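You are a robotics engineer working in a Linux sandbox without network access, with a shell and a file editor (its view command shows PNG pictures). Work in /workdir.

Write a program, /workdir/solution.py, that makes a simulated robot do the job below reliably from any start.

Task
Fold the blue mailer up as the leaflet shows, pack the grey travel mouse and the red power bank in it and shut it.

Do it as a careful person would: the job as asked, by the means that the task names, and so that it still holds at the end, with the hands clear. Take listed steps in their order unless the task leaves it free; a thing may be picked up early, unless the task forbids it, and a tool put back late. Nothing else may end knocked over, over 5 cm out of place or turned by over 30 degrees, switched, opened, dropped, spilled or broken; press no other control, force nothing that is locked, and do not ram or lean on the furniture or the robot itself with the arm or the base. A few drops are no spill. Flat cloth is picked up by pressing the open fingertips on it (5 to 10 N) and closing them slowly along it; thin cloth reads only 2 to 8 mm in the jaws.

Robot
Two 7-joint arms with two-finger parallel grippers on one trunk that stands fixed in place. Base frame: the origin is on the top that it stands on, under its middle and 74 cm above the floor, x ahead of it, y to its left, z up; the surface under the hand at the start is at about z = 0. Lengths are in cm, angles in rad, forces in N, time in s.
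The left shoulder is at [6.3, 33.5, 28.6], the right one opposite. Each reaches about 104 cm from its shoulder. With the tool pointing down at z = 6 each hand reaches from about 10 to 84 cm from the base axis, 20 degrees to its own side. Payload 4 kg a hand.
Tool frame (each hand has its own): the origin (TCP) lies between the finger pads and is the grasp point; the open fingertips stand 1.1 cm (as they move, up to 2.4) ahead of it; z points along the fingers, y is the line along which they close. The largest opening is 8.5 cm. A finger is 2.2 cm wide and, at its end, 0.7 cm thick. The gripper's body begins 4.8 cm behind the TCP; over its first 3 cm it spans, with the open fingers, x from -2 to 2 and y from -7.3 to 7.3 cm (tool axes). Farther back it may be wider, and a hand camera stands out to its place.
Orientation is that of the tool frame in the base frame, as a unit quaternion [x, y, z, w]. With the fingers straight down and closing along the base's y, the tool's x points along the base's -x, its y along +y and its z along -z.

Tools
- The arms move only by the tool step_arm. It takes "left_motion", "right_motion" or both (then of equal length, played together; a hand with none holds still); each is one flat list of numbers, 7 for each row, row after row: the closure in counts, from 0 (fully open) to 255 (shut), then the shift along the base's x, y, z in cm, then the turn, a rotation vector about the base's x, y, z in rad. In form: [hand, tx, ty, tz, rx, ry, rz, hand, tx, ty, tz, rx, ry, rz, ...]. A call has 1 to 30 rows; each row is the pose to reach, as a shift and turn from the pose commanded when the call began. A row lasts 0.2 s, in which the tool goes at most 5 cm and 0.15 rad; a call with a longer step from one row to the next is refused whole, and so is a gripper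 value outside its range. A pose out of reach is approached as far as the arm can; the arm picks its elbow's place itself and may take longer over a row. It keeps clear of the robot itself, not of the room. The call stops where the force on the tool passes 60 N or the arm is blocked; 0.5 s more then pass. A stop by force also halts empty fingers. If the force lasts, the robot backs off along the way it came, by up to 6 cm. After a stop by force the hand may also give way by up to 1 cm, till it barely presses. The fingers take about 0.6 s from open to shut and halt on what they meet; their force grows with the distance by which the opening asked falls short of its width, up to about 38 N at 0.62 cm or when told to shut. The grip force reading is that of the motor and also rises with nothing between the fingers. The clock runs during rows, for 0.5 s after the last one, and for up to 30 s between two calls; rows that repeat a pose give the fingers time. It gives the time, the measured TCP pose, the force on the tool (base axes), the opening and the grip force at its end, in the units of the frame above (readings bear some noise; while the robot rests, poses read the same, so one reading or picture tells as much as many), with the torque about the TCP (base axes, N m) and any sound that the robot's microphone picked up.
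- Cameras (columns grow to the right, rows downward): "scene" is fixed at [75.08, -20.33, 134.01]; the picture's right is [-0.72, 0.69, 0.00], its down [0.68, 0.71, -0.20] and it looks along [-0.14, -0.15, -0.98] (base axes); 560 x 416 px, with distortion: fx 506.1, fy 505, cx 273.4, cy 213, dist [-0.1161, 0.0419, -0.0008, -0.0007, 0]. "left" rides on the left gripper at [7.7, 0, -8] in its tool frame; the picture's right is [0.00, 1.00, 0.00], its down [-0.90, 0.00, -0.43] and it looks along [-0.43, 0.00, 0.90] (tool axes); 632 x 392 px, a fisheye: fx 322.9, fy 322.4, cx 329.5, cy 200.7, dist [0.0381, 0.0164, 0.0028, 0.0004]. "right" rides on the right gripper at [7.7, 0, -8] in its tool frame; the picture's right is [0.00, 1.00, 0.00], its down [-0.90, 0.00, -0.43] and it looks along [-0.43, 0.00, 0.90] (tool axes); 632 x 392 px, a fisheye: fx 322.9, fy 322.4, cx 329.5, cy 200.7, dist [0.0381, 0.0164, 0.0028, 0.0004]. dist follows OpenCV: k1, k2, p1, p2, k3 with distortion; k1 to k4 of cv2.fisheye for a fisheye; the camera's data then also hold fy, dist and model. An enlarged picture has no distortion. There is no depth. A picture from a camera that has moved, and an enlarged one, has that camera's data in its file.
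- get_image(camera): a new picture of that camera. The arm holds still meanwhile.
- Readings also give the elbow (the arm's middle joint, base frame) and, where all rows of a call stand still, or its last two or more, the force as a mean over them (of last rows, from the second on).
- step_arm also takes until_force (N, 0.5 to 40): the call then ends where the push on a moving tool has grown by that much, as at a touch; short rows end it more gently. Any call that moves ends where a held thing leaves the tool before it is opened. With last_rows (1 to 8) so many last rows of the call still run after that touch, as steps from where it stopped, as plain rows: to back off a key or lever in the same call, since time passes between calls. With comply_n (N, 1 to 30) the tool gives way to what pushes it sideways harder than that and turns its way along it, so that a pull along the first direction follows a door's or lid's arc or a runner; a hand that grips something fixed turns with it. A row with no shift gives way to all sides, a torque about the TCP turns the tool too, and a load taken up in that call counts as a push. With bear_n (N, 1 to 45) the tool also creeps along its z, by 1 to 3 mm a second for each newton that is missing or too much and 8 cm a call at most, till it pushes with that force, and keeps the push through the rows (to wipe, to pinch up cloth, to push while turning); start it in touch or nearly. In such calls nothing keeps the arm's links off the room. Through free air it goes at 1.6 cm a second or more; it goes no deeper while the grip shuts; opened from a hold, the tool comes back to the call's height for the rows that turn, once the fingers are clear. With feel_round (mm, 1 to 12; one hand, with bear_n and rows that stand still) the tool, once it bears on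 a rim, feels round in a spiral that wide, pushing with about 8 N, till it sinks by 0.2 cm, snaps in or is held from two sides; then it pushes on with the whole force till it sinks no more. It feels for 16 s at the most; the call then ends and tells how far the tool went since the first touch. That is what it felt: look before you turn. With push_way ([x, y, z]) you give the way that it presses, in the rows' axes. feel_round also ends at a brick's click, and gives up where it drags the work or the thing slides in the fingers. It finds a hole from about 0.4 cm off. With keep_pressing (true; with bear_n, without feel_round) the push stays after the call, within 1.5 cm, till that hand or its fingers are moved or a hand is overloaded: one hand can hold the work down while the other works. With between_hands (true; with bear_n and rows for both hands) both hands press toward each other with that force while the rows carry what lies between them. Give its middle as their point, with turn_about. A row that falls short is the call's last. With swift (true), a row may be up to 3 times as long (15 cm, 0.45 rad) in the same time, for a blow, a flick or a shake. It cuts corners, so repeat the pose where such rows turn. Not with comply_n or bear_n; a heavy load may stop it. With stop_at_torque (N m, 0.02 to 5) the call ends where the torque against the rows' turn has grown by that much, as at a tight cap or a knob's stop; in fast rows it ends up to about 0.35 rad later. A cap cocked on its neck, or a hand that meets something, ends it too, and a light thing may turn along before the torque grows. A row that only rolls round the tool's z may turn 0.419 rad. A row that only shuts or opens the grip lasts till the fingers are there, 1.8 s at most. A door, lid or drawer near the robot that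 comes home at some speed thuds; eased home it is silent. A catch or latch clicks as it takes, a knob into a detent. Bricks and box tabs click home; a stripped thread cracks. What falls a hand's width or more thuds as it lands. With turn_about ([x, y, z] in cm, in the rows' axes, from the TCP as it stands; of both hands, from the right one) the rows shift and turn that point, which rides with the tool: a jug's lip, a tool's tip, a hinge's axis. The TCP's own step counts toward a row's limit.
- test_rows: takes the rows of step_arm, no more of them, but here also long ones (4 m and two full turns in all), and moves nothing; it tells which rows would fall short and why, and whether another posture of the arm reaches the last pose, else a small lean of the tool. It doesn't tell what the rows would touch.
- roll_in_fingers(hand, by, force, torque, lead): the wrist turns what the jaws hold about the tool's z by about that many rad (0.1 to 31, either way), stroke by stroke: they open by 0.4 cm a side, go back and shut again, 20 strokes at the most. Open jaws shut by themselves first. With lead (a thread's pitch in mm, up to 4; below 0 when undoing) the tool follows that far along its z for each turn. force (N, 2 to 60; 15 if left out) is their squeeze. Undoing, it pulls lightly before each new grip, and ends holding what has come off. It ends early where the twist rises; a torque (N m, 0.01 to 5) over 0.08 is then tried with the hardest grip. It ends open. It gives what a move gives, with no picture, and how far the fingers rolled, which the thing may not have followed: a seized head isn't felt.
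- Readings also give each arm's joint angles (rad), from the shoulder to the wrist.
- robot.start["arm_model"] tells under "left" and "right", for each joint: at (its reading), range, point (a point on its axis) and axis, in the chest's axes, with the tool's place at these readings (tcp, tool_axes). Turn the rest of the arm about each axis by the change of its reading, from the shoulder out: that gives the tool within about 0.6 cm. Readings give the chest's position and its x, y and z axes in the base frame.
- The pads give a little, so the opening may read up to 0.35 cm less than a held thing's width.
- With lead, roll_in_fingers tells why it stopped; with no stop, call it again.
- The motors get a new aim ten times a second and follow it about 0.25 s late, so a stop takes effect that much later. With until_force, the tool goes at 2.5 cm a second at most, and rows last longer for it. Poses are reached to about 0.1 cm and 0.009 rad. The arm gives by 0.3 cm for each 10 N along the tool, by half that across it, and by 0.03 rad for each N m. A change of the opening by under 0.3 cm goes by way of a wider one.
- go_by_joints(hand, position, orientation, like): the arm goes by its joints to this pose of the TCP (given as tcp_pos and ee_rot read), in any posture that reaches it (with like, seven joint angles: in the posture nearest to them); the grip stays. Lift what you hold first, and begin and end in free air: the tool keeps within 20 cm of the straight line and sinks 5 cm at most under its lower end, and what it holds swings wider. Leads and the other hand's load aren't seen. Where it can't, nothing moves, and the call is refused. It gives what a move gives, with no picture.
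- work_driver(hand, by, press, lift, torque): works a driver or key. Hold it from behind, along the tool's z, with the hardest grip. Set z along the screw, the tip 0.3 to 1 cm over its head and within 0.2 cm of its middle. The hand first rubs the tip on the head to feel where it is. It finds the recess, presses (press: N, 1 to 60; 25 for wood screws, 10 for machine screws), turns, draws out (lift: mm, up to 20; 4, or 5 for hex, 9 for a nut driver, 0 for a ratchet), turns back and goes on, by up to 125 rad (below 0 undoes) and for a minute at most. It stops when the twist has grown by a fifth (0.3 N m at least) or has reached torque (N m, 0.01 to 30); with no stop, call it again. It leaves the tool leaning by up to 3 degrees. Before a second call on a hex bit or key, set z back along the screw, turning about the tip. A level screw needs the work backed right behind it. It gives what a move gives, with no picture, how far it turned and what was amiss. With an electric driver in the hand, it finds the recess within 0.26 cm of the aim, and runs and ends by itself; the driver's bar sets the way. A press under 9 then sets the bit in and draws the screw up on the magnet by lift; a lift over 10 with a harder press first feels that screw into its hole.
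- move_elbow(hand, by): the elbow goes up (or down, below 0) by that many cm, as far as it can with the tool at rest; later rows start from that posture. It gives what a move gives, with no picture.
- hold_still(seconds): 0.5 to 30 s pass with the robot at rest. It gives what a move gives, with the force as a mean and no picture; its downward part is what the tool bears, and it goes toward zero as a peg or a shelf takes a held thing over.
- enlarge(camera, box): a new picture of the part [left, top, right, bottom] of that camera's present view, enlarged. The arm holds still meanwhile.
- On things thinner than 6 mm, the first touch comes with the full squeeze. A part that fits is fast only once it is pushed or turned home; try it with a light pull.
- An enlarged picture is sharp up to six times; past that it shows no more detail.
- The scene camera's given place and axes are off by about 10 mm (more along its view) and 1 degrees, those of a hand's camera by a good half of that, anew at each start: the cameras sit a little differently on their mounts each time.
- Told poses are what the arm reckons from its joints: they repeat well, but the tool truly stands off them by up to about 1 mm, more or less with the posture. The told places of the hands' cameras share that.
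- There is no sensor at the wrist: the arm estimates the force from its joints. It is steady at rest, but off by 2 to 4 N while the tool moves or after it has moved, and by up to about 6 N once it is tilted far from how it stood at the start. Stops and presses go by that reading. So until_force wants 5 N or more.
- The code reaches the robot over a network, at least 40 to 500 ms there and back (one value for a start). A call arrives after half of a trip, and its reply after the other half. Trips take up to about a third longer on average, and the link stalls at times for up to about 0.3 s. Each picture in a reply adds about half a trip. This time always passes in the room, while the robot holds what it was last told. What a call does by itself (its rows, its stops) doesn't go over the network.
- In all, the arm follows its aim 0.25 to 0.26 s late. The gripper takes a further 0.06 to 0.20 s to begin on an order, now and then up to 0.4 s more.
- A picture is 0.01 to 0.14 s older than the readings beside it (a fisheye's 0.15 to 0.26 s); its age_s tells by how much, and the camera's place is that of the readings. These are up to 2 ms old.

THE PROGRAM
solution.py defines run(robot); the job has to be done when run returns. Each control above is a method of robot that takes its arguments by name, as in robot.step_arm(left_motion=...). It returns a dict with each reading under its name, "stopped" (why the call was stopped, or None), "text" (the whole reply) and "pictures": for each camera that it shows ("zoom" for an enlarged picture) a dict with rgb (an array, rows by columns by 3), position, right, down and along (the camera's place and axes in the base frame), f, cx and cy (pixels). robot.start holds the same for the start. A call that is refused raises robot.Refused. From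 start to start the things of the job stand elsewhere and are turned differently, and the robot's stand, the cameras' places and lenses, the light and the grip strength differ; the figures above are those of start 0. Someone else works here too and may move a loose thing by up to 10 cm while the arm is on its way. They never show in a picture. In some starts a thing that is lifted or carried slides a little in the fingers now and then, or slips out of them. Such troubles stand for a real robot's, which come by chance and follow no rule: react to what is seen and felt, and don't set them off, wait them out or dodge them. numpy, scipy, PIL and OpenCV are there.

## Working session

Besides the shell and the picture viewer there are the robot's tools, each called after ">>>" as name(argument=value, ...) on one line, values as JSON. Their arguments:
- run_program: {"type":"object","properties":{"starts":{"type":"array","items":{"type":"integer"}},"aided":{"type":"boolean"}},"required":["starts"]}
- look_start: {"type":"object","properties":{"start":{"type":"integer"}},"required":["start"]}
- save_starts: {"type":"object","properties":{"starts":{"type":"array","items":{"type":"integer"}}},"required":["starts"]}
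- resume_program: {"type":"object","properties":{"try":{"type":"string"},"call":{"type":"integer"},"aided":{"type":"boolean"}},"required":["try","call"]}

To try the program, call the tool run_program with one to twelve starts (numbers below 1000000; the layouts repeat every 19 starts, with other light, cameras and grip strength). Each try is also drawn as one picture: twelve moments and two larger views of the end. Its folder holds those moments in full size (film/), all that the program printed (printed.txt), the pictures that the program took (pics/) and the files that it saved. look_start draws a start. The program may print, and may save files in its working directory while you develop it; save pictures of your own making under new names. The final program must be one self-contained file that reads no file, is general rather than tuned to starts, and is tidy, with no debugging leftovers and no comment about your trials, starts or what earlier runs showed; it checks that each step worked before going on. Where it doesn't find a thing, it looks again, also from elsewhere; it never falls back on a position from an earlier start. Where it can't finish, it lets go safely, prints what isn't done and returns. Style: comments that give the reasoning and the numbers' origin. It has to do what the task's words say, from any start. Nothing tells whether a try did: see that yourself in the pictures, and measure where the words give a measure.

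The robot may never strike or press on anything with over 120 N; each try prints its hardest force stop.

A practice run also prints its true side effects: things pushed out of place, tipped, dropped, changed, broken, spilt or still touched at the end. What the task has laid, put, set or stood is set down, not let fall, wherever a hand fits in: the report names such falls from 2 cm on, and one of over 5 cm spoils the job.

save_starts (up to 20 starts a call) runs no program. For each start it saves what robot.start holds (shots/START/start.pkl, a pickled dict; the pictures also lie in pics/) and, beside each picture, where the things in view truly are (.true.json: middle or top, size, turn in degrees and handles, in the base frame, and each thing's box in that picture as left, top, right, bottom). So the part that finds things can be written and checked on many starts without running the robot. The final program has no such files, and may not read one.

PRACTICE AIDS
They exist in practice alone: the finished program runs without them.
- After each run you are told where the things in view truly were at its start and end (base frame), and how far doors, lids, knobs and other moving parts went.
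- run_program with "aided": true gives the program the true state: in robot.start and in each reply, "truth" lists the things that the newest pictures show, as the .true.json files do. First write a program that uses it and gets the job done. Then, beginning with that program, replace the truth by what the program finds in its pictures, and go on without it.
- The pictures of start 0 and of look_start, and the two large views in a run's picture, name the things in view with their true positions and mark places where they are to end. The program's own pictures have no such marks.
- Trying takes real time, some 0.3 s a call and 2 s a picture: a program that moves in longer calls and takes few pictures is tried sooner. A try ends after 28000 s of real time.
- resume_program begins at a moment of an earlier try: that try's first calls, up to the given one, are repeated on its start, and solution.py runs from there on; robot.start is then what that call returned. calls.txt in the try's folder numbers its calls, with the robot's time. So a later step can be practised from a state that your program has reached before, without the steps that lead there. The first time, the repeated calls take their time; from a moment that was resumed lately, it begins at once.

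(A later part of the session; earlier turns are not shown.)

```bash
cd /workdir; cat dev/base.py; cat dev/model.py; cat dev/cam.py
```

```text
import math
import numpy as np
import cv2
from scipy.spatial.transform import Rotation as Ro

V = lambda *a: np.array(a, float)
X, Y, Z = np.eye(3)
def unit(v): return np.asarray(v, float) / np.linalg.norm(v)
def rot(axis, deg): return Ro.from_rotvec(unit(axis) * math.radians(deg)).as_matrix()
def tool(z, y):
    z = unit(z); y = unit(np.asarray(y, float) - z * (z @ y))
    return np.column_stack([np.cross(y, z), y, z])
def aim(z, cam):
    z = unit(z); x = unit(np.asarray(cam, float) - z * (z @ cam))
    return np.column_stack([x, np.cross(z, x), z])
def ahead(gap):
    return min(2.4, 1.1 + math.sqrt(5.7 ** 2 - (gap / 2 - 0.5) ** 2) - 4.29)
def counts(gap): return float(np.clip(round(255 * (1 - gap / 8.5)), 0, 255))

class Halt(Exception): pass
class Bot:
    def __init__(s, robot):
        s.robot = robot; s.r = robot.start; s.cmd = {}; s.gap = {}
        for h in ('left', 'right'):
            s.sync(h); s.gap[h] = s.r[h + '_finger_gap'] if s.r[h + '_finger_gap'] > 0.4 else 0
        s.o = np.zeros(3); s.F = np.eye(3); s.T = {}
        s.arm = {h: Arm(robot.start, h) for h in ('left', 'right')}
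    def meas(s, h): return V(*s.r[h + '_tcp_pos']), Ro.from_quat(s.r[h + '_ee_rot']).as_matrix()
    def sync(s, h): s.cmd[h] = s.meas(h)
    def force(s, h): return s.F.T @ V(*s.r[h + '_contact_force'])
    def tip(s, h, measured=True):
        p, R = s.meas(h) if measured else s.cmd[h]
        return s.F.T @ (p + R[:, 2] * ahead(s.gap[h]) - s.o)
    def ori(s, h): return s.F.T @ s.cmd[h][1]
    def world(s, w):
        p, R, gap = w; R = s.F @ R
        return s.o + s.F @ V(*p) - R[:, 2] * ahead(gap), R, gap
    def jump(s, h, w, swivel=None):
        p, R, gap = s.world(w)
        got = s.arm[h].posture(p, R, {'left': 15, 'right': -20}[h] if swivel is None else swivel)
        kw = {} if got is None else {'like': got[1].tolist()}
        if got is None: print('  no posture', h, w[0])
        s.r = s.robot.go_by_joints(hand=h, position=p.tolist(), orientation=Ro.from_matrix(R).as_quat().tolist(), **kw)
        s.sync(h); s.odd()
    def odd(s):
        for line in s.r['text'].split('\n'):
            if not line.startswith(('time_s', 'left_', 'right_', 'chest', 'left joints allow', 'right joints allow', 'stops so far', 'hardest press', 'stopped in')) and line.strip(): print('  >>', line[:250])
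    def rows(s, h, ws, step, turn):
        p, R = s.cmd[h]; g = s.gap[h]; out = []
        for w in ws:
            q, S, k = s.world(w); d = Ro.from_matrix(S @ R.T).as_rotvec()
            a, b = p + R[:, 2] * ahead(g), q + S[:, 2] * ahead(k)
            n = max(1, math.ceil(max(np.linalg.norm(q - p) / step, np.linalg.norm(d) / turn, abs(k - g) / 2.5) - 1e-6))
            for i in range(1, n + 1):
                t = i / n; Rt = Ro.from_rotvec(d * t).as_matrix() @ R; gt = g + (k - g) * t
                out.append((a + (b - a) * t - Rt[:, 2] * ahead(gt), Rt, gt))
            p, R, g = q, S, k
        return out
    def go(s, left=None, right=None, step=3.0, turn=0.12, **kw):
        e = s.r['right_elbow']
        if right and (e[0] + e[1]) / 2 ** .5 < -24:
            s.r = s.robot.move_elbow(hand='right', by=4); s.odd(); print('  elbow raised', round((e[0] + e[1]) / 2 ** .5), round(sum(s.r['right_elbow'][:2]) / 2 ** .5))
        plan = {h: s.rows(h, ws, step, turn) for h, ws in (('left', left), ('right', right)) if ws}
        n = max(map(len, plan.values()))
        for h in plan: plan[h] += [plan[h][-1]] * (n - len(plan[h]))
        for i in range(0, n, 30):
            args = {}
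            for h, rows in plan.items():
                p, R = s.cmd[h]
                args[h + '_motion'] = [float(x) for q, S, g in rows[i:i + 30] for x in (counts(g), *(q - p), *Ro.from_matrix(S @ R.T).as_rotvec())]
            s.r = s.robot.step_arm(**args, **kw); s.odd()
            for h, rows in plan.items():
                q, S, s.gap[h] = rows[i:i + 30][-1]; s.cmd[h] = (q, S)
                if s.r['stopped'] or 'bear_n' in kw or 'comply_n' in kw or h + ' hand out of reach' in s.r['text']: s.sync(h)
            if s.r['stopped']:
                print('  STOP', s.r['stopped'][:110])
                if 'blocked' in s.r['stopped'] or 'limit' in s.r['stopped']: raise Halt()
                return False
        return True
    # ---- practice only
    def truth(s, cam=None, frame=False):
        if cam: s.r = {**s.r, **s.robot.get_image(camera=cam)}
        s.T = {t['name'].replace('blue mailer ', ''): t for t in s.r['truth']}
        if frame and 'blue mailer' in s.T:
            m = s.T['blue mailer']; s.o = V(*m['centre'][:2], 0); s.F = rot(Z, m['yaw'])
    def show(s, label='', cam=None):
        s.truth(cam); m = s.T.get('blue mailer'); snap(s, label)
        e = s.r['right_elbow']
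        if (e[0] + e[1]) / 2 ** .5 < -29: print('  elbow n', (e[0] + e[1]) / 2 ** .5)
        ab = lambda n: ''.join(w[0] for w in n.split())
        last = getattr(s, 'shown', {}); now = {n: t['now'] for n, t in sorted(s.T.items()) if 'now' in t}
        txt = ' '.join('%s=%.0f' % (ab(n), a) for n, a in now.items() if abs(a - last.get(n, 0)) > 1.5)
        s.shown = {**last, **{n: a for n, a in now.items() if abs(a - last.get(n, 0)) > 1.5}}
        if m and m['tilt'] > 40: print('TIPPED', label); raise Halt()
        f = lambda v, n=1: ','.join(('%.' + str(n) + 'f') % x for x in v)
        if m: txt += ' |M %s y%+.0f t%s' % (f(s.F.T @ (V(*m['centre']) - s.o)), (m['yaw'] - math.degrees(math.atan2(s.F[1, 0], s.F[0, 0])) + 180) % 360 - 180, m['tilt'])
        sw = lambda h: math.degrees(s.arm[h].swivel(s.arm[h].fk(V(*s.r[h + '_joint angles']))[2]))
        print('%s: %s' % (label, txt), *['|%s %s F%s g%.1f s%.0f q%s' % (h[0].upper(), f(s.tip(h)), f(s.force(h), 0), s.r[h + '_finger_gap'], sw(h), f(np.degrees(s.r[h + '_joint angles'][3:]), 0)) for h in ('left', 'right') if s.moved(h)])
    def moved(s, h):
        last = s.__dict__.setdefault('was', {}); now = np.r_[s.r[h + '_tcp_pos'], s.r[h + '_finger_gap']]
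        m = h not in last or np.abs(last[h] - now).max() > 0.15; last[h] = now
        return m
    def zoom(s, at=(0, 3, 3), half=22):
        pic = s.scene if hasattr(s, 'scene') else s.robot.get_image(camera='scene')['pictures']['scene']
        s.scene = pic
        q = (s.o + s.F @ V(*at) - pic['position']) @ np.array([pic['right'], pic['down'], pic['along']]).T
        u, v, w = pic['cx'] + pic['f'] * q[0] / q[2], pic['cy'] + pic['f'] * q[1] / q[2], pic['f'] * half / q[2]
        H, W = pic['rgb'].shape[:2]
        s.r = {**s.r, **s.robot.enlarge(camera='scene', box=[int(max(0, u - w)), int(max(0, v - w)), int(min(W, u + w)), int(min(H, v + w))])}
    def mark(s, name):
        import pickle
        print('MARK', name, s.robot.n, 't%.0f' % s.r['time_s'])
        pickle.dump({k: (v if k != 'arm' else {h: a.__dict__ for h, a in v.items()}) for k, v in s.__dict__.items() if k not in ('robot', 'r', 'scene')} | {'n': s.robot.n}, open(name + '.pkl', 'wb'))

class Count:
    def __init__(s, robot, n=0): s._r = robot; s.n = n; s.start = robot.start; s.Refused = robot.Refused
    def __getattr__(s, k):
        def call(**kw):
            s.n += 1
            return getattr(s._r, k)(**kw)
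        return call
def begin(robot):
    import pickle, base64
    if not STATE: return Bot(Count(robot))
    d = pickle.loads(base64.b64decode(STATE)); b = Bot.__new__(Bot); b.robot = Count(robot, d.pop('n')); b.r = robot.start
    for h, a in d['arm'].items():
        d['arm'][h] = Arm.__new__(Arm); d['arm'][h].__dict__.update(a)
    b.__dict__.update(d); return b
def peek(b, cam, at, half):
    pic = b.robot.get_image(camera=cam)['pictures'][cam]
    q = (b.o + b.F @ V(*at) - pic['position']) @ np.array([pic['right'], pic['down'], pic['along']]).T
    r = math.hypot(q[0], q[1]); k = math.atan2(r, q[2]) / r if cam != 'scene' else 1 / q[2]
    u, v, w = pic['cx'] + pic['f'] * q[0] * k, pic['cy'] + pic['f'] * q[1] * k, pic['f'] * half / np.linalg.norm(q)
    H, W = pic['rgb'].shape[:2]
    b.robot.enlarge(camera=cam, box=[int(max(0, u - w * 1.4)), int(max(0, v - w)), int(min(W, u + w * 1.4)), int(min(H, v + w))])

def run(robot):
    b = begin(robot)
    try: main(b)
    except Halt: print('halted')
# name: (parent, point on the crease, its axis, outline on the flat blank)
def _panels():
    sym = lambda half: half + [(-x, y) for x, y in reversed(half)]
    P = {'floor': (None, None, None, sym([(9.84, -5.9), (9.84, 5.9)])),
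         'front': ('floor', (0, -5.9), -X, sym([(0, -11.0), (0.7, -11.3), (1.05, -12.05), (9.5, -12.05), (9.5, -5.9)])[:-1]),
         'back': ('floor', (0, 5.9), X, sym([(9.5, 5.9), (9.5, 12.2)])),
         'lid': ('back', (0, 12.2), X, sym([(8.7, 12.2), (8.7, 23.4), (8.05, 23.4), (8.05, 23.67)])),
         'tuck': ('lid', (0, 23.67), X, sym([(8.05, 23.67), (8.05, 26.5), (7.85, 27.4), (7.35, 28.15), (6.6, 28.62), (5.75, 28.8)]))}
    ear = [(9.5, 6.2), (10.3, 6.05), (14.4, 6.05), (14.75, 6.4), (14.75, 10.25), (12.4, 11.6), (9.5, 11.85)]
    wing = [(8.7, 12.3), (10.3, 12.8), (11.7, 14.0), (12.8, 15.3), (13.8, 17.1), (13.8, 20.75), (8.7, 22.6)]
    for s, n in ((1, 'right'), (-1, 'left')):
        side = lambda pts: [(s * x, y) for x, y in pts]
        strip = lambda x0, w0, x1, w1: side([(x0, -w0), (x1, -w1), (x1, w1), (x0, w0)])
        P[n + ' front ear'] = ('front', (s * 9.5, 0), -s * Y, side([(x, -y) for x, y in ear]))
        P[n + ' back ear'] = ('back', (s * 9.5, 0), -s * Y, side(ear))
        P[n + ' outer'] = ('floor', (s * 9.84, 0), -s * Y, strip(9.84, 6.0, 16.15, 6.0))
        P[n + ' top'] = (n + ' outer', (s * 16.15, 0), -s * Y, strip(16.15, 5.55, 16.82, 5.55))
        P[n + ' inner'] = (n + ' top', (s * 16.82, 0), -s * Y, strip(16.82, 5.55, 22.5, 5.25))
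        P[n + ' wing'] = ('lid', (s * 8.7, 0), -s * Y, side(wing))
    return P
PANELS = _panels()
def frames(fold):
    out = {}
    for name, (parent, at, axis, _) in PANELS.items():
        if parent is None: out[name] = (np.eye(3), np.zeros(3)); continue
        R, t = out[parent]; T = rot(axis, fold.get(name, 0.0)); p = V(*at, 0.15)
        out[name] = (R @ T, t + R @ (p - T @ p))
    return out
def spot(fold, name, x, y, z=0.15):
    R, t = frames(fold)[name]; return R @ V(x, y, z) + t
TRUE = {'front': 'front wall', 'back': 'back wall', 'lid': 'lid', 'tuck': 'tuck flap'}
for n in ('left', 'right'):
    TRUE.update({n + ' front ear': n + ' front ear', n + ' back ear': n + ' back ear', n + ' outer': n + ' outer wall', n + ' top': n + ' wall top', n + ' inner': n + ' inner wall', n + ' wing': n + ' lid wing'})
import numpy as np, json, cv2
from PIL import Image
def load(path):
    d=json.load(open(path.replace('.png','.json'))); d['rgb']=np.array(Image.open(path).convert('RGB')); return d
def project(pic,P):
    P=np.asarray(P,float); q=(P-np.array(pic['position']))@np.array([pic['right'],pic['down'],pic['along']]).T
    z=np.maximum(q[...,2],1e-3); x=q[...,0]/z; y=q[...,1]/z
    k=pic.get('dist')
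    if k is not None and pic.get('model')=='fisheye':
        r=np.hypot(x,y)+1e-12; t=np.arctan(r); td=t*(1+k[0]*t**2+k[1]*t**4+k[2]*t**6+k[3]*t**8); x=x*td/r; y=y*td/r
    elif k is not None:
        r2=np.minimum(x*x+y*y,1.5); s=1+k[0]*r2+k[1]*r2**2+k[4]*r2**3
        x,y=x*s+2*k[2]*x*y+k[3]*(r2+2*x*x), y*s+k[2]*(r2+2*y*y)+2*k[3]*x*y
    return np.stack([pic['f']*x+pic['cx'],pic.get('fy',pic['f'])*y+pic['cy']],-1)
def rectify(pic,o,ex,ey,xr,yr,ppc):
    xs=np.arange(xr[0],xr[1],1/ppc); ys=np.arange(yr[1],yr[0],-1/ppc)
    X,Y=np.meshgrid(xs,ys); P=np.array(o)+X[...,None]*np.array(ex)+Y[...,None]*np.array(ey)
    uv=project(pic,P).astype(np.float32)
    return cv2.remap(pic['rgb'],uv[...,0],uv[...,1],cv2.INTER_CUBIC)
def grid(im,xr,yr,ppc,step=1,lab=2):
    im=im.copy(); ov=im.copy()
    for x in np.arange(np.ceil(xr[0]),xr[1],step):
        u=int(round((x-xr[0])*ppc)); cv2.line(ov,(u,0),(u,im.shape[0]),(255,255,0) if x%5==0 else (255,255,255),1)
        if x%lab==0: cv2.putText(im,'%g'%x,(u-6,12),0,0.4,(255,0,0),1); cv2.putText(ov,'%g'%x,(u-6,12),0,0.4,(255,0,0),1)
    for y in np.arange(np.ceil(yr[0]),yr[1],step):
        v=int(round((yr[1]-y)*ppc)); cv2.line(ov,(0,v),(im.shape[1],v),(255,255,0) if y%5==0 else (255,255,255),1)
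        if y%lab==0: cv2.putText(im,'%g'%y,(2,v+4),0,0.4,(255,0,0),1); cv2.putText(ov,'%g'%y,(2,v+4),0,0.4,(255,0,0),1)
    return cv2.addWeighted(im,0.72,ov,0.28,0)
```

```bash
cd /workdir; cat dev/st.py
```

```text
def table(u, n): return V(n - u, n + u, 0) / 2 ** .5
def lean(sx, sy, cam):
    """tool leaning sx deg toward +x and sy deg toward +y"""
    return aim(rot(X, -sy) @ rot(Y, sx) @ -Z, cam)
def tilt(deg, toward, cam):
    """tool leaning deg from upright toward the bearing `toward` (0 = +x, 90 = +y)"""
    return aim(rot(Z, toward) @ rot(Y, deg) @ -Z, cam)
def behind(fold, name, x, y, R):
    """tip place at which the shut fingers touch the outer face of a panel at (x, y) of the flat blank"""
    n = frames(fold)[name][0][:, 2]
    return spot(fold, name, x, y) - n * (0.15 + 1.1 * abs(n @ R[:, 0]) + 0.7 * abs(n @ R[:, 1]))
def push_way(name, x, y, R, angle): return (behind({name: angle}, name, x, y, R), R, 0)
def felt_angle(b, h, name, x, y, near):
    R = b.F.T @ b.meas(h)[1]; p = b.tip(h)
    gap = lambda a: abs((behind({name: a}, name, x, y, R) - p) @ frames({name: a})[name][0][:, 2])
    return min(np.arange(near - 40, near + 20, 0.5), key=gap)
def crease(b, h, name, x, y, R, angle):
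    ask = angle
    for _ in range(4):
        b.go(**{h: [push_way(name, x, y, R, ask)]}, step=0.5)
        short = angle - felt_angle(b, h, name, x, y, angle); b.show('crease %.0f' % (angle - short))
        if short < 1.5: break
        ask += min(short * 1.5, 8)

def st_push(b):
    RR = aim(-Z, -Y)
    b.jump('right', ((0, 31, 12), RR, 8.5))
    b.go(right=[((0, 30.5, 2), RR, 8.5)])
    b.go(right=[((0, 30.5, -0.05), RR, 8.5)], step=0.5)
    n = V(1, 1, 0) / 2 ** .5; o0 = b.o.copy()
    for k in (1, 2, 3):
        b.o = o0 + n * (25 - n @ o0) * k / 3; b.F = rot(Z, 147 - 4 * k)
        b.go(right=[((0, 29.9, -0.05), RR, 8.5)], step=1, turn=0.03)
    b.go(right=[((0, 31, 4), RR, 8.5)]); b.truth(frame=True); b.show('pushed')

def st_front(b):
    RR = lean(0, 30, -Y)
    b.go(right=[((3, 3.5, 4), RR, 8.5)])
    b.go(right=[((3, 3.5, -0.2), RR, 8.5)], step=0.5); b.show('press')
    W = lambda y, z, l: ((5, y, z), lean(42, -l, -X), 0)
    b.jump('left', W(-17, 12, 30), 10)
    b.go(left=[W(-16, -3, 42)])
    b.go(left=[W(-11.3, -2.9, 42)], step=1); b.show('under')
    b.go(left=[W(-11, 0, 42), W(-10.3, 1.5, 42), W(-9, 2.8, 42), W(-7, 3.8, 42)], step=0.7)
    RL = lean(42, -30, -X)
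    b.go(left=[push_way('front', 5, -10.6, RL, a) for a in (100, 120, 140)], step=0.7); b.show('f2')
    crease(b, 'left', 'front', 5, -10.6, RL, 149)
    b.go(left=[push_way('front', 5, -10.6, RL, a) for a in (140, 120, 100, 80, 60)] + [W(-13, 4, 42)], step=1.5); b.show('rel')
    b.go(right=[((3, 3.5, 15), RR, 8.5)], left=[W(-13, 15, 20)]); b.truth(frame=True)

def wall_grip(fold, x, lean_x, depth=2.8):
    """pose that pinches the front wall at x, tool in the wall's plane"""
    R, t = frames(fold)['front']
    return spot(fold, 'front', x, -12.05 + depth), aim(R @ rot(Z, lean_x) @ Y, R @ -X)

def st_carry(b):
    fold = {'front': b.T['front wall']['now']}
    p, R = wall_grip(fold, 3.5, 25)
    b.go(left=[(p - 8 * R[:, 2], R, 4)], right=[((-20, 20, 25), lean(-10, 0, -Y), 8.5)])
    b.go(left=[(p, R, 4), (p, R, 0), (p, R, 0)]); b.show('pinch')
    T = rot(X, 55); up = (T @ (p - V(0, -5.9, 0)) + V(0, -5.9, 2.5), T @ R, 0)
    b.go(left=[up], step=1); b.show('lifted')
    b.o = table(-47, 19); b.F = rot(Z, 110)
    b.go(left=[up], step=1.5, turn=0.05); b.show('carried')
    b.grip = (p, R)


def turned(p, R, ang, h):
    T = rot(X, ang); return (T @ (p - V(0, -5.9, 0)) + V(0, -5.9, h), T @ R, 0)



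def st_back1(b):
    RR = tilt(80, 185, -Y); p, R = b.grip
    b.o = table(-48, 20.5); b.F = rot(Z, 118)
    b.go(left=[turned(p, R, 55, 6.5)], step=1); b.show('tilted', 'scene')
    b.jump('right', ((-16, 25, 15), RR, 0), -10)
    b.go(right=[((-16, 25, 15), RR, 0), ((-12, 25.5, 5.7), RR, 0), ((-5, 25.5, 5.7), RR, 0)]); b.show('under')
    b.go(left=[turned(p, R, a, h) for a, h in ((45, 3), (30, 1.5), (10, 0.5), (-13, 0))], step=0.7); b.show('down')
    p, R, _ = turned(p, R, -13, 0)
    b.go(left=[(p, R, 4), (p - 8 * R[:, 2], R, 4)]); b.show('let go')
    RL = tilt(52, 0, -X)
    b.go(left=[((18, -5, 14), RL, 8.5), ((18, 0, 10), RL, 8.5), ((14.7, 0, 5), RL, 8.5)])
    b.go(left=[((14.7, 0, 0.1), RL, 8.5)], step=0.5); b.show('hold'); b.truth(frame=True)

def st_back2(b):
    R1 = tilt(80, 185, -Y)
    b.go(right=[push_way('back', -5, 25.5, R1, a) for a in (30, 45, 60)], step=1.5); b.show('b60')
    b.go(right=[push_way('back', -4.5, 25.5, tilt(l, 180, -Y), a) for a, l in ((75, 75), (90, 70), (105, 65))], step=1.5); b.show('b105')
    R2 = tilt(55, 150, rot(Z, 240) @ X)
    b.go(right=[push_way('back', -4, 24, R2, 118), push_way('back', -4, 11, R2, 122)], step=1.5); b.show('slid')
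    b.go(right=[push_way('back', -4, 11, R2, a) for a in (130, 140)], step=0.7); b.show('b140')
    crease(b, 'right', 'back', -4, 11, R2, 149)
    b.go(right=[push_way('back', -4, 11, R2, a) for a in (140, 122)] + [push_way('back', -6, 16, R2, 110), ((-14, 11, 12), R2, 0), ((-22, 9, 14), R2, 0)], step=1.5); b.show('rel')
    b.go(left=[((22, 0, 12), tilt(45, 0, -X), 8.5)]); b.show('free', 'scene')

SIDE = {1: 'right', -1: 'left'}
WORK = {1: 'left', -1: 'right'}
OUT = {1: 0, -1: 180}
def hold_floor(b, s):
    """the hand of end s presses the floor"""
    h = WORK[s]; R = tilt(28, OUT[s], -s * X)
    b.go(**{h: [((s * 12, -0.5, 14), R, 4), ((s * 4.5, -0.5, 4), R, 4)]})
    b.go(**{h: [((s * 4, -0.5, -0.2), R, 4)]}, step=0.7); b.show('hold')
def unhold(b, s):
    h = WORK[s]; R = tilt(28, OUT[s], -s * X)
    b.go(**{h: [((s * 4, -0.5, 1.5), R, 4), ((s * 12, -0.5, 14), R, 4), ((s * 22, -0.5, 16), R, 4)]}, step=2)

def pinch_front(b):
    p, R = wall_grip({'front': b.fold_true['front']}, 3.5, 25)
    b.go(left=[(p - 10 * R[:, 2], R, 4)])
    b.go(left=[(p, R, 4), (p, R, 0), (p, R, 0)]); b.grip = (p, R); b.show('pinch')
def leave_front(b):
    p, R = b.grip
    b.go(left=[(p, R, 0)], step=1)
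    b.go(left=[(p, R, 4), (p - 10 * R[:, 2], R, 4)]); b.show('let go', 'scene'); b.truth(frame=True)

def st_turn(b):
    b.go(right=[((-25, 5, 25), tilt(45, 180, -Y), 0)], left=[((20, -8, 15), tilt(45, 0, -X), 4)])
    pinch_front(b); up = turned(*b.grip, 0, 1.5)
    b.go(left=[up], step=1)
    b.o = table(-48, 17); b.F = rot(Z, 95)
    b.go(left=[up], step=1.5, turn=0.05); leave_front(b)

def st_ears(b, s):
    h = WORK[s]; hold_floor(b, -s); R = tilt(50, OUT[s], -Y)
    b.go(**{h: [((s * 22, 0, 13), R, 0)]})
    for wall, e in (('back', 1), ('front', -1)):
        name = '%s %s ear' % (SIDE[s], wall); w = b.fold_true[wall]
        at = lambda a: (behind({wall: w, name: a}, name, s * 13.2, e * 7.8, R), R, 0)
        b.go(**{h: [((s * 19, e * 3, 9), R, 0), ((s * 18, e * 10, 7), R, 0), ((s * 13.5, e * 10, 2), R, 0)]})
        b.go(**{h: [at(a) for a in range(0, 166, 15)]}, step=1); b.show(wall + '165')
        b.go(**{h: [at(a) for a in (140, 115, 90)] + [((s * 15, e * 3, 3), R, 0), ((s * 22, 0, 9), R, 0)]}, step=1.5); b.show('rel', 'scene')
    unhold(b, -s); b.truth('scene', frame=True)

def swung(w, point, axis, deg):
    T = rot(axis, deg); return (T @ (V(*w[0]) - V(*point)) + V(*point), T @ w[1], w[2])

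def roll_way(s, psi, outer=90, r=3.8, gap=None):
    n = SIDE[s]; fold = {n + ' outer': outer, n + ' top': psi / 2, n + ' inner': psi / 2}
    A = spot(fold, n + ' outer', s * (16.15 - r), 0, 0); B = spot(fold, n + ' inner', s * (16.82 + r), 0, 0)
    lean = math.degrees(math.atan2(B[2] - A[2], abs(A[0] - B[0])))
    return ((A + B) / 2, tilt(lean, OUT[s], -Y), np.linalg.norm(A - B) if gap is None else gap)

def st_under_left(b):
    R = tilt(50, 180, -Y)
    b.go(right=[((-26, 0, 12), R, 0), ((-26, 0, 1.2), R, 0)])
    pinch_front(b)
    b.go(left=[swung((*b.grip, 0), (22.5, 0, 0), Y, 8)], step=1); b.show('lifted', 'scene')
    b.go(right=[((-20.8, 0, 1.2), R, 0)], step=1.5); b.show('under')
    b.go(left=[swung((*b.grip, 0), (22.5, 0, 0), Y, 3)], step=1)
    leave_front(b)

def st_raise(b, s):
    h = WORK[s]; name = SIDE[s] + ' outer'; hold_floor(b, -s)
    for part in (((20, 20.5, 53), (30, 20.5, 60), (45, 20.5, 70)), ((60, 20, 70), (75, 18, 70), (88, 16.5, 70))):
        b.go(**{h: [push_way(name, s * x, 0, tilt(l, OUT[s], -Y), a) for a, x, l in part]}, step=1); b.show('raise')

def ear_press(s, wall, depth):
    p = spot({'back': wall, 'right back ear': 90}, 'right back ear', 13.6, 10.93)
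    return ((s * 9.8, 0, p[2] - depth), tilt(0, 0, -s * X), 2 * (p[1] - 0.7))

def st_stand(b, s):
    h = WORK[s]; k = WORK[-s]; name = SIDE[s] + ' outer'
    b.go(**{h: [push_way(name, s * 16.5, 0, tilt(70, OUT[s], -Y), a) for a in (70, 55, 40)]}, step=1.5); b.show('backed')
    R = tilt(28, OUT[-s], s * X); p, Rv, g = ear_press(-s, 62, -3)
    b.go(**{k: [((-s * 4, -0.5, 1.5), R, 4), ((-s * 6, 0, 9), R, 4), (p, Rv, g)]}, step=2)
    b.go(**{k: [ear_press(-s, 62, 0.2)]}, step=0.7); b.show('on ears')
    b.go(**{k: [ear_press(-s, w, d) for w, d in ((70, 0.3), (78, 0.3), (85, 0.4), (92, 0.6), (92, 0.6))]}, step=0.5); b.show('stood', 'scene')

def st_roll(b, s):
    h = WORK[s]; name = SIDE[s] + ' outer'
    b.go(**{h: [push_way(name, s * 16.5, 0, tilt(70, OUT[s], -Y), a) for a in (55, 70, 86)]}, step=1); b.show('again')
    p, R, g = roll_way(s, 40)
    b.go(**{h: [(p + V(s * 1.5, 0, 0), R, g)]}, step=1); b.show('open')
    for part in ((40, 60), (75, 90), (105, 120), (135, 150), (165, 178)):
        ok = b.go(**{h: [roll_way(s, a) for a in part]}, step=0.7, until_force=25); b.show('roll%d' % part[-1])
        if not ok: return
    b.go(**{h: [roll_way(s, 180, gap=0)] * 3}); b.show('squeeze')
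    p, R, g = roll_way(s, 180, gap=4)
    b.go(**{h: [(p, R, g)] * 2}); b.show('opened')
    b.go(**{h: [(p + 10 * Z, R, g)]}); b.show('up')
    p, R, g = ear_press(-s, 92, -5)
    b.go(**{WORK[-s]: [(p, R, g)]}); b.show('free', 'scene')
def roll_way(s, top, inner, r, ro=None, outer=90, gap=None):
    n = SIDE[s]; fold = {n + ' outer': outer, n + ' top': top, n + ' inner': inner}
    A = spot(fold, n + ' outer', s * (16.15 - (ro or r)), 0, 0); B = spot(fold, n + ' inner', s * (16.82 + r), 0, 0)
    lean = math.degrees(math.atan2(B[2] - A[2], abs(A[0] - B[0])))
    return ((A + B) / 2, tilt(lean, OUT[s], -Y), np.linalg.norm(A - B) if gap is None else gap)
def fine(b, s, label):
    b.show(label); n = SIDE[s]; f = b.fold_true; h = WORK[s]
    print('     ', [f.get(n + k) for k in (' outer', ' top', ' inner')], 'tab', np.round(spot(f, n + ' inner', s * 23.22, 0), 2)[[0, 2]])
def wall_grip(s, angle, depth=2.8):
    R, t = frames({'front': angle})['front']
    return spot({'front': angle}, 'front', s * 3.5, -12.05 + depth), aim(R @ rot(Z, s * 25) @ Y, R @ (-s * X))
def pinch(b, s):
    h = WORK[s]; p, R = b.grip = wall_grip(s, b.fold_true['front'])
    b.go(**{h: [(p - 16 * R[:, 2], R, 4)]})
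    b.go(**{h: [(p, R, 4), (p, R, 0), (p, R, 0)]}); b.show('pinch')
def unpinch(b, s):
    h = WORK[s]; p, R = b.grip
    b.go(**{h: [(p, R, 0), (p, R, 4), (p, R, 4), (p - 10 * R[:, 2], R, 4), (V(s * 14, -5, 20), tilt(30, OUT[s], -s * X), 4)]}); b.show('let go', 'scene'); b.truth(frame=True)
def clear(b, s):
    b.go(**{WORK[s]: [((s * 24, 0, 5), tilt(65, OUT[s], -Y), 0), ((s * 26, 0, 17), tilt(45, OUT[s], -Y), 0)]})
def st_outer(b, s):
    h, k = WORK[s], WORK[-s]; R = tilt(50, OUT[s], -Y); name = SIDE[s] + ' outer'
    b.go(**{h: [((s * 26, 0, 16), R, 0), ((s * 26, 0, 1.2), R, 0)]})
    pinch(b, -s); p, Rg = b.grip
    b.go(**{k: [swung((*b.grip, 0), (-s * 9.84, 0, 0), Y, -s * 3), swung((p + 0.7 * Z, Rg, 0), (-s * 9.84, 0, 0), Y, -s * 6)]}, step=1); b.show('lifted', 'scene')
    b.go(**{h: [((s * 20.8, 0, 1.2), R, 0)]}, step=1.5); b.show('under')
    b.go(**{k: [(p - 0.5 * Z, Rg, 0)]}, step=0.7); b.show('down')
    b.go(**{h: [push_way(name, s * x, 0, tilt(l, OUT[s], -Y), a) for a, x, l in ((20, 20, 53), (30, 18, 60), (45, 17, 70), (65, 16.5, 70), (92, 16, 70))]}, step=1); b.show('raise')
    b.go(**{h: [push_way(name, s * 16, 0, tilt(70, OUT[s], -Y), a) for a in (75, 55, 40)]}, step=1.5); b.show('backed')
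    if s > 0: clear(b, s)
    unpinch(b, -s)
def st_stand(b, s):
    k = WORK[s]; p, Rv, g = ear_press(s, 62, -3)
    b.go(**{k: [(p + 8 * Z, Rv, g), (p, Rv, g), ear_press(s, 62, -0.6)]}, step=2)
    p, Rv, g = ear_press(s, 62, -0.6)
    b.go(**{k: [(p, Rv, g)] * 6}, bear_n=10); b.show('on ears')
    b.go(**{k: [ear_press(s, w, d) for w, d in ((70, 0.3), (78, 0.3), (85, 0.4), (92, 0.6), (92, 0.6))]}, step=0.5); b.show('stood')
    b.go(**{k: [(b.tip(k, False), Rv, b.gap[k])] * 6}, bear_n=20, keep_pressing=True); b.show('pressed', 'scene')
def st_roll(b, s):
    h = WORK[s]; name = SIDE[s] + ' outer'
    b.go(**{h: [push_way(name, s * 16, 0, tilt(70, OUT[s], -Y), a) for a in (40, 55, 70, 86)]}, step=1)
    p, R, g = roll_way(s, 30, 10, 3.5)
    b.go(**{h: [(p + V(s * 1.8, 0, 0), R, g)]}, step=1); b.show('open')
    for part in (((30, 10, 3.5), (50, 10, 3.5), (70, 10, 3.5)), ((75, 20, 3.7), (75, 40, 3.9), (75, 60, 4)), ((72, 80, 3.7), (68, 100, 3.3), (66, 112, 3.1))):
        ok = b.go(**{h: [roll_way(s, *a) for a in part]}, step=0.5); fine(b, s, 'roll%d' % sum(part[-1][:2]))
        if not ok or b.force(h)[2] > 25: return
    R = tilt(0, 0, -Y); W = lambda z, g: ((s * 9.5, 0, z), R, g)
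    b.go(**{h: [W(3.3, 0)] * 4}); fine(b, s, 'shut')
    b.go(**{h: [W(1.1, 0)]}, step=0.3); fine(b, s, 'drag')
    b.go(**{h: [W(1.6, 0), W(1.6, 2.5), W(1.6, 2.5), W(8, 2.5)]}); fine(b, s, 'off')
    b.go(**{h: [W(8, 0), W(8, 0), W(7, 0)]})
    b.go(**{h: [W(5.8, 0)]}, step=0.3); fine(b, s, 'home')
    b.go(**{h: [W(8, 0), W(8, 2.5), W(8, 2.5), W(3, 2.5), W(3, 0), W(3, 0)]}); fine(b, s, 'held')
```

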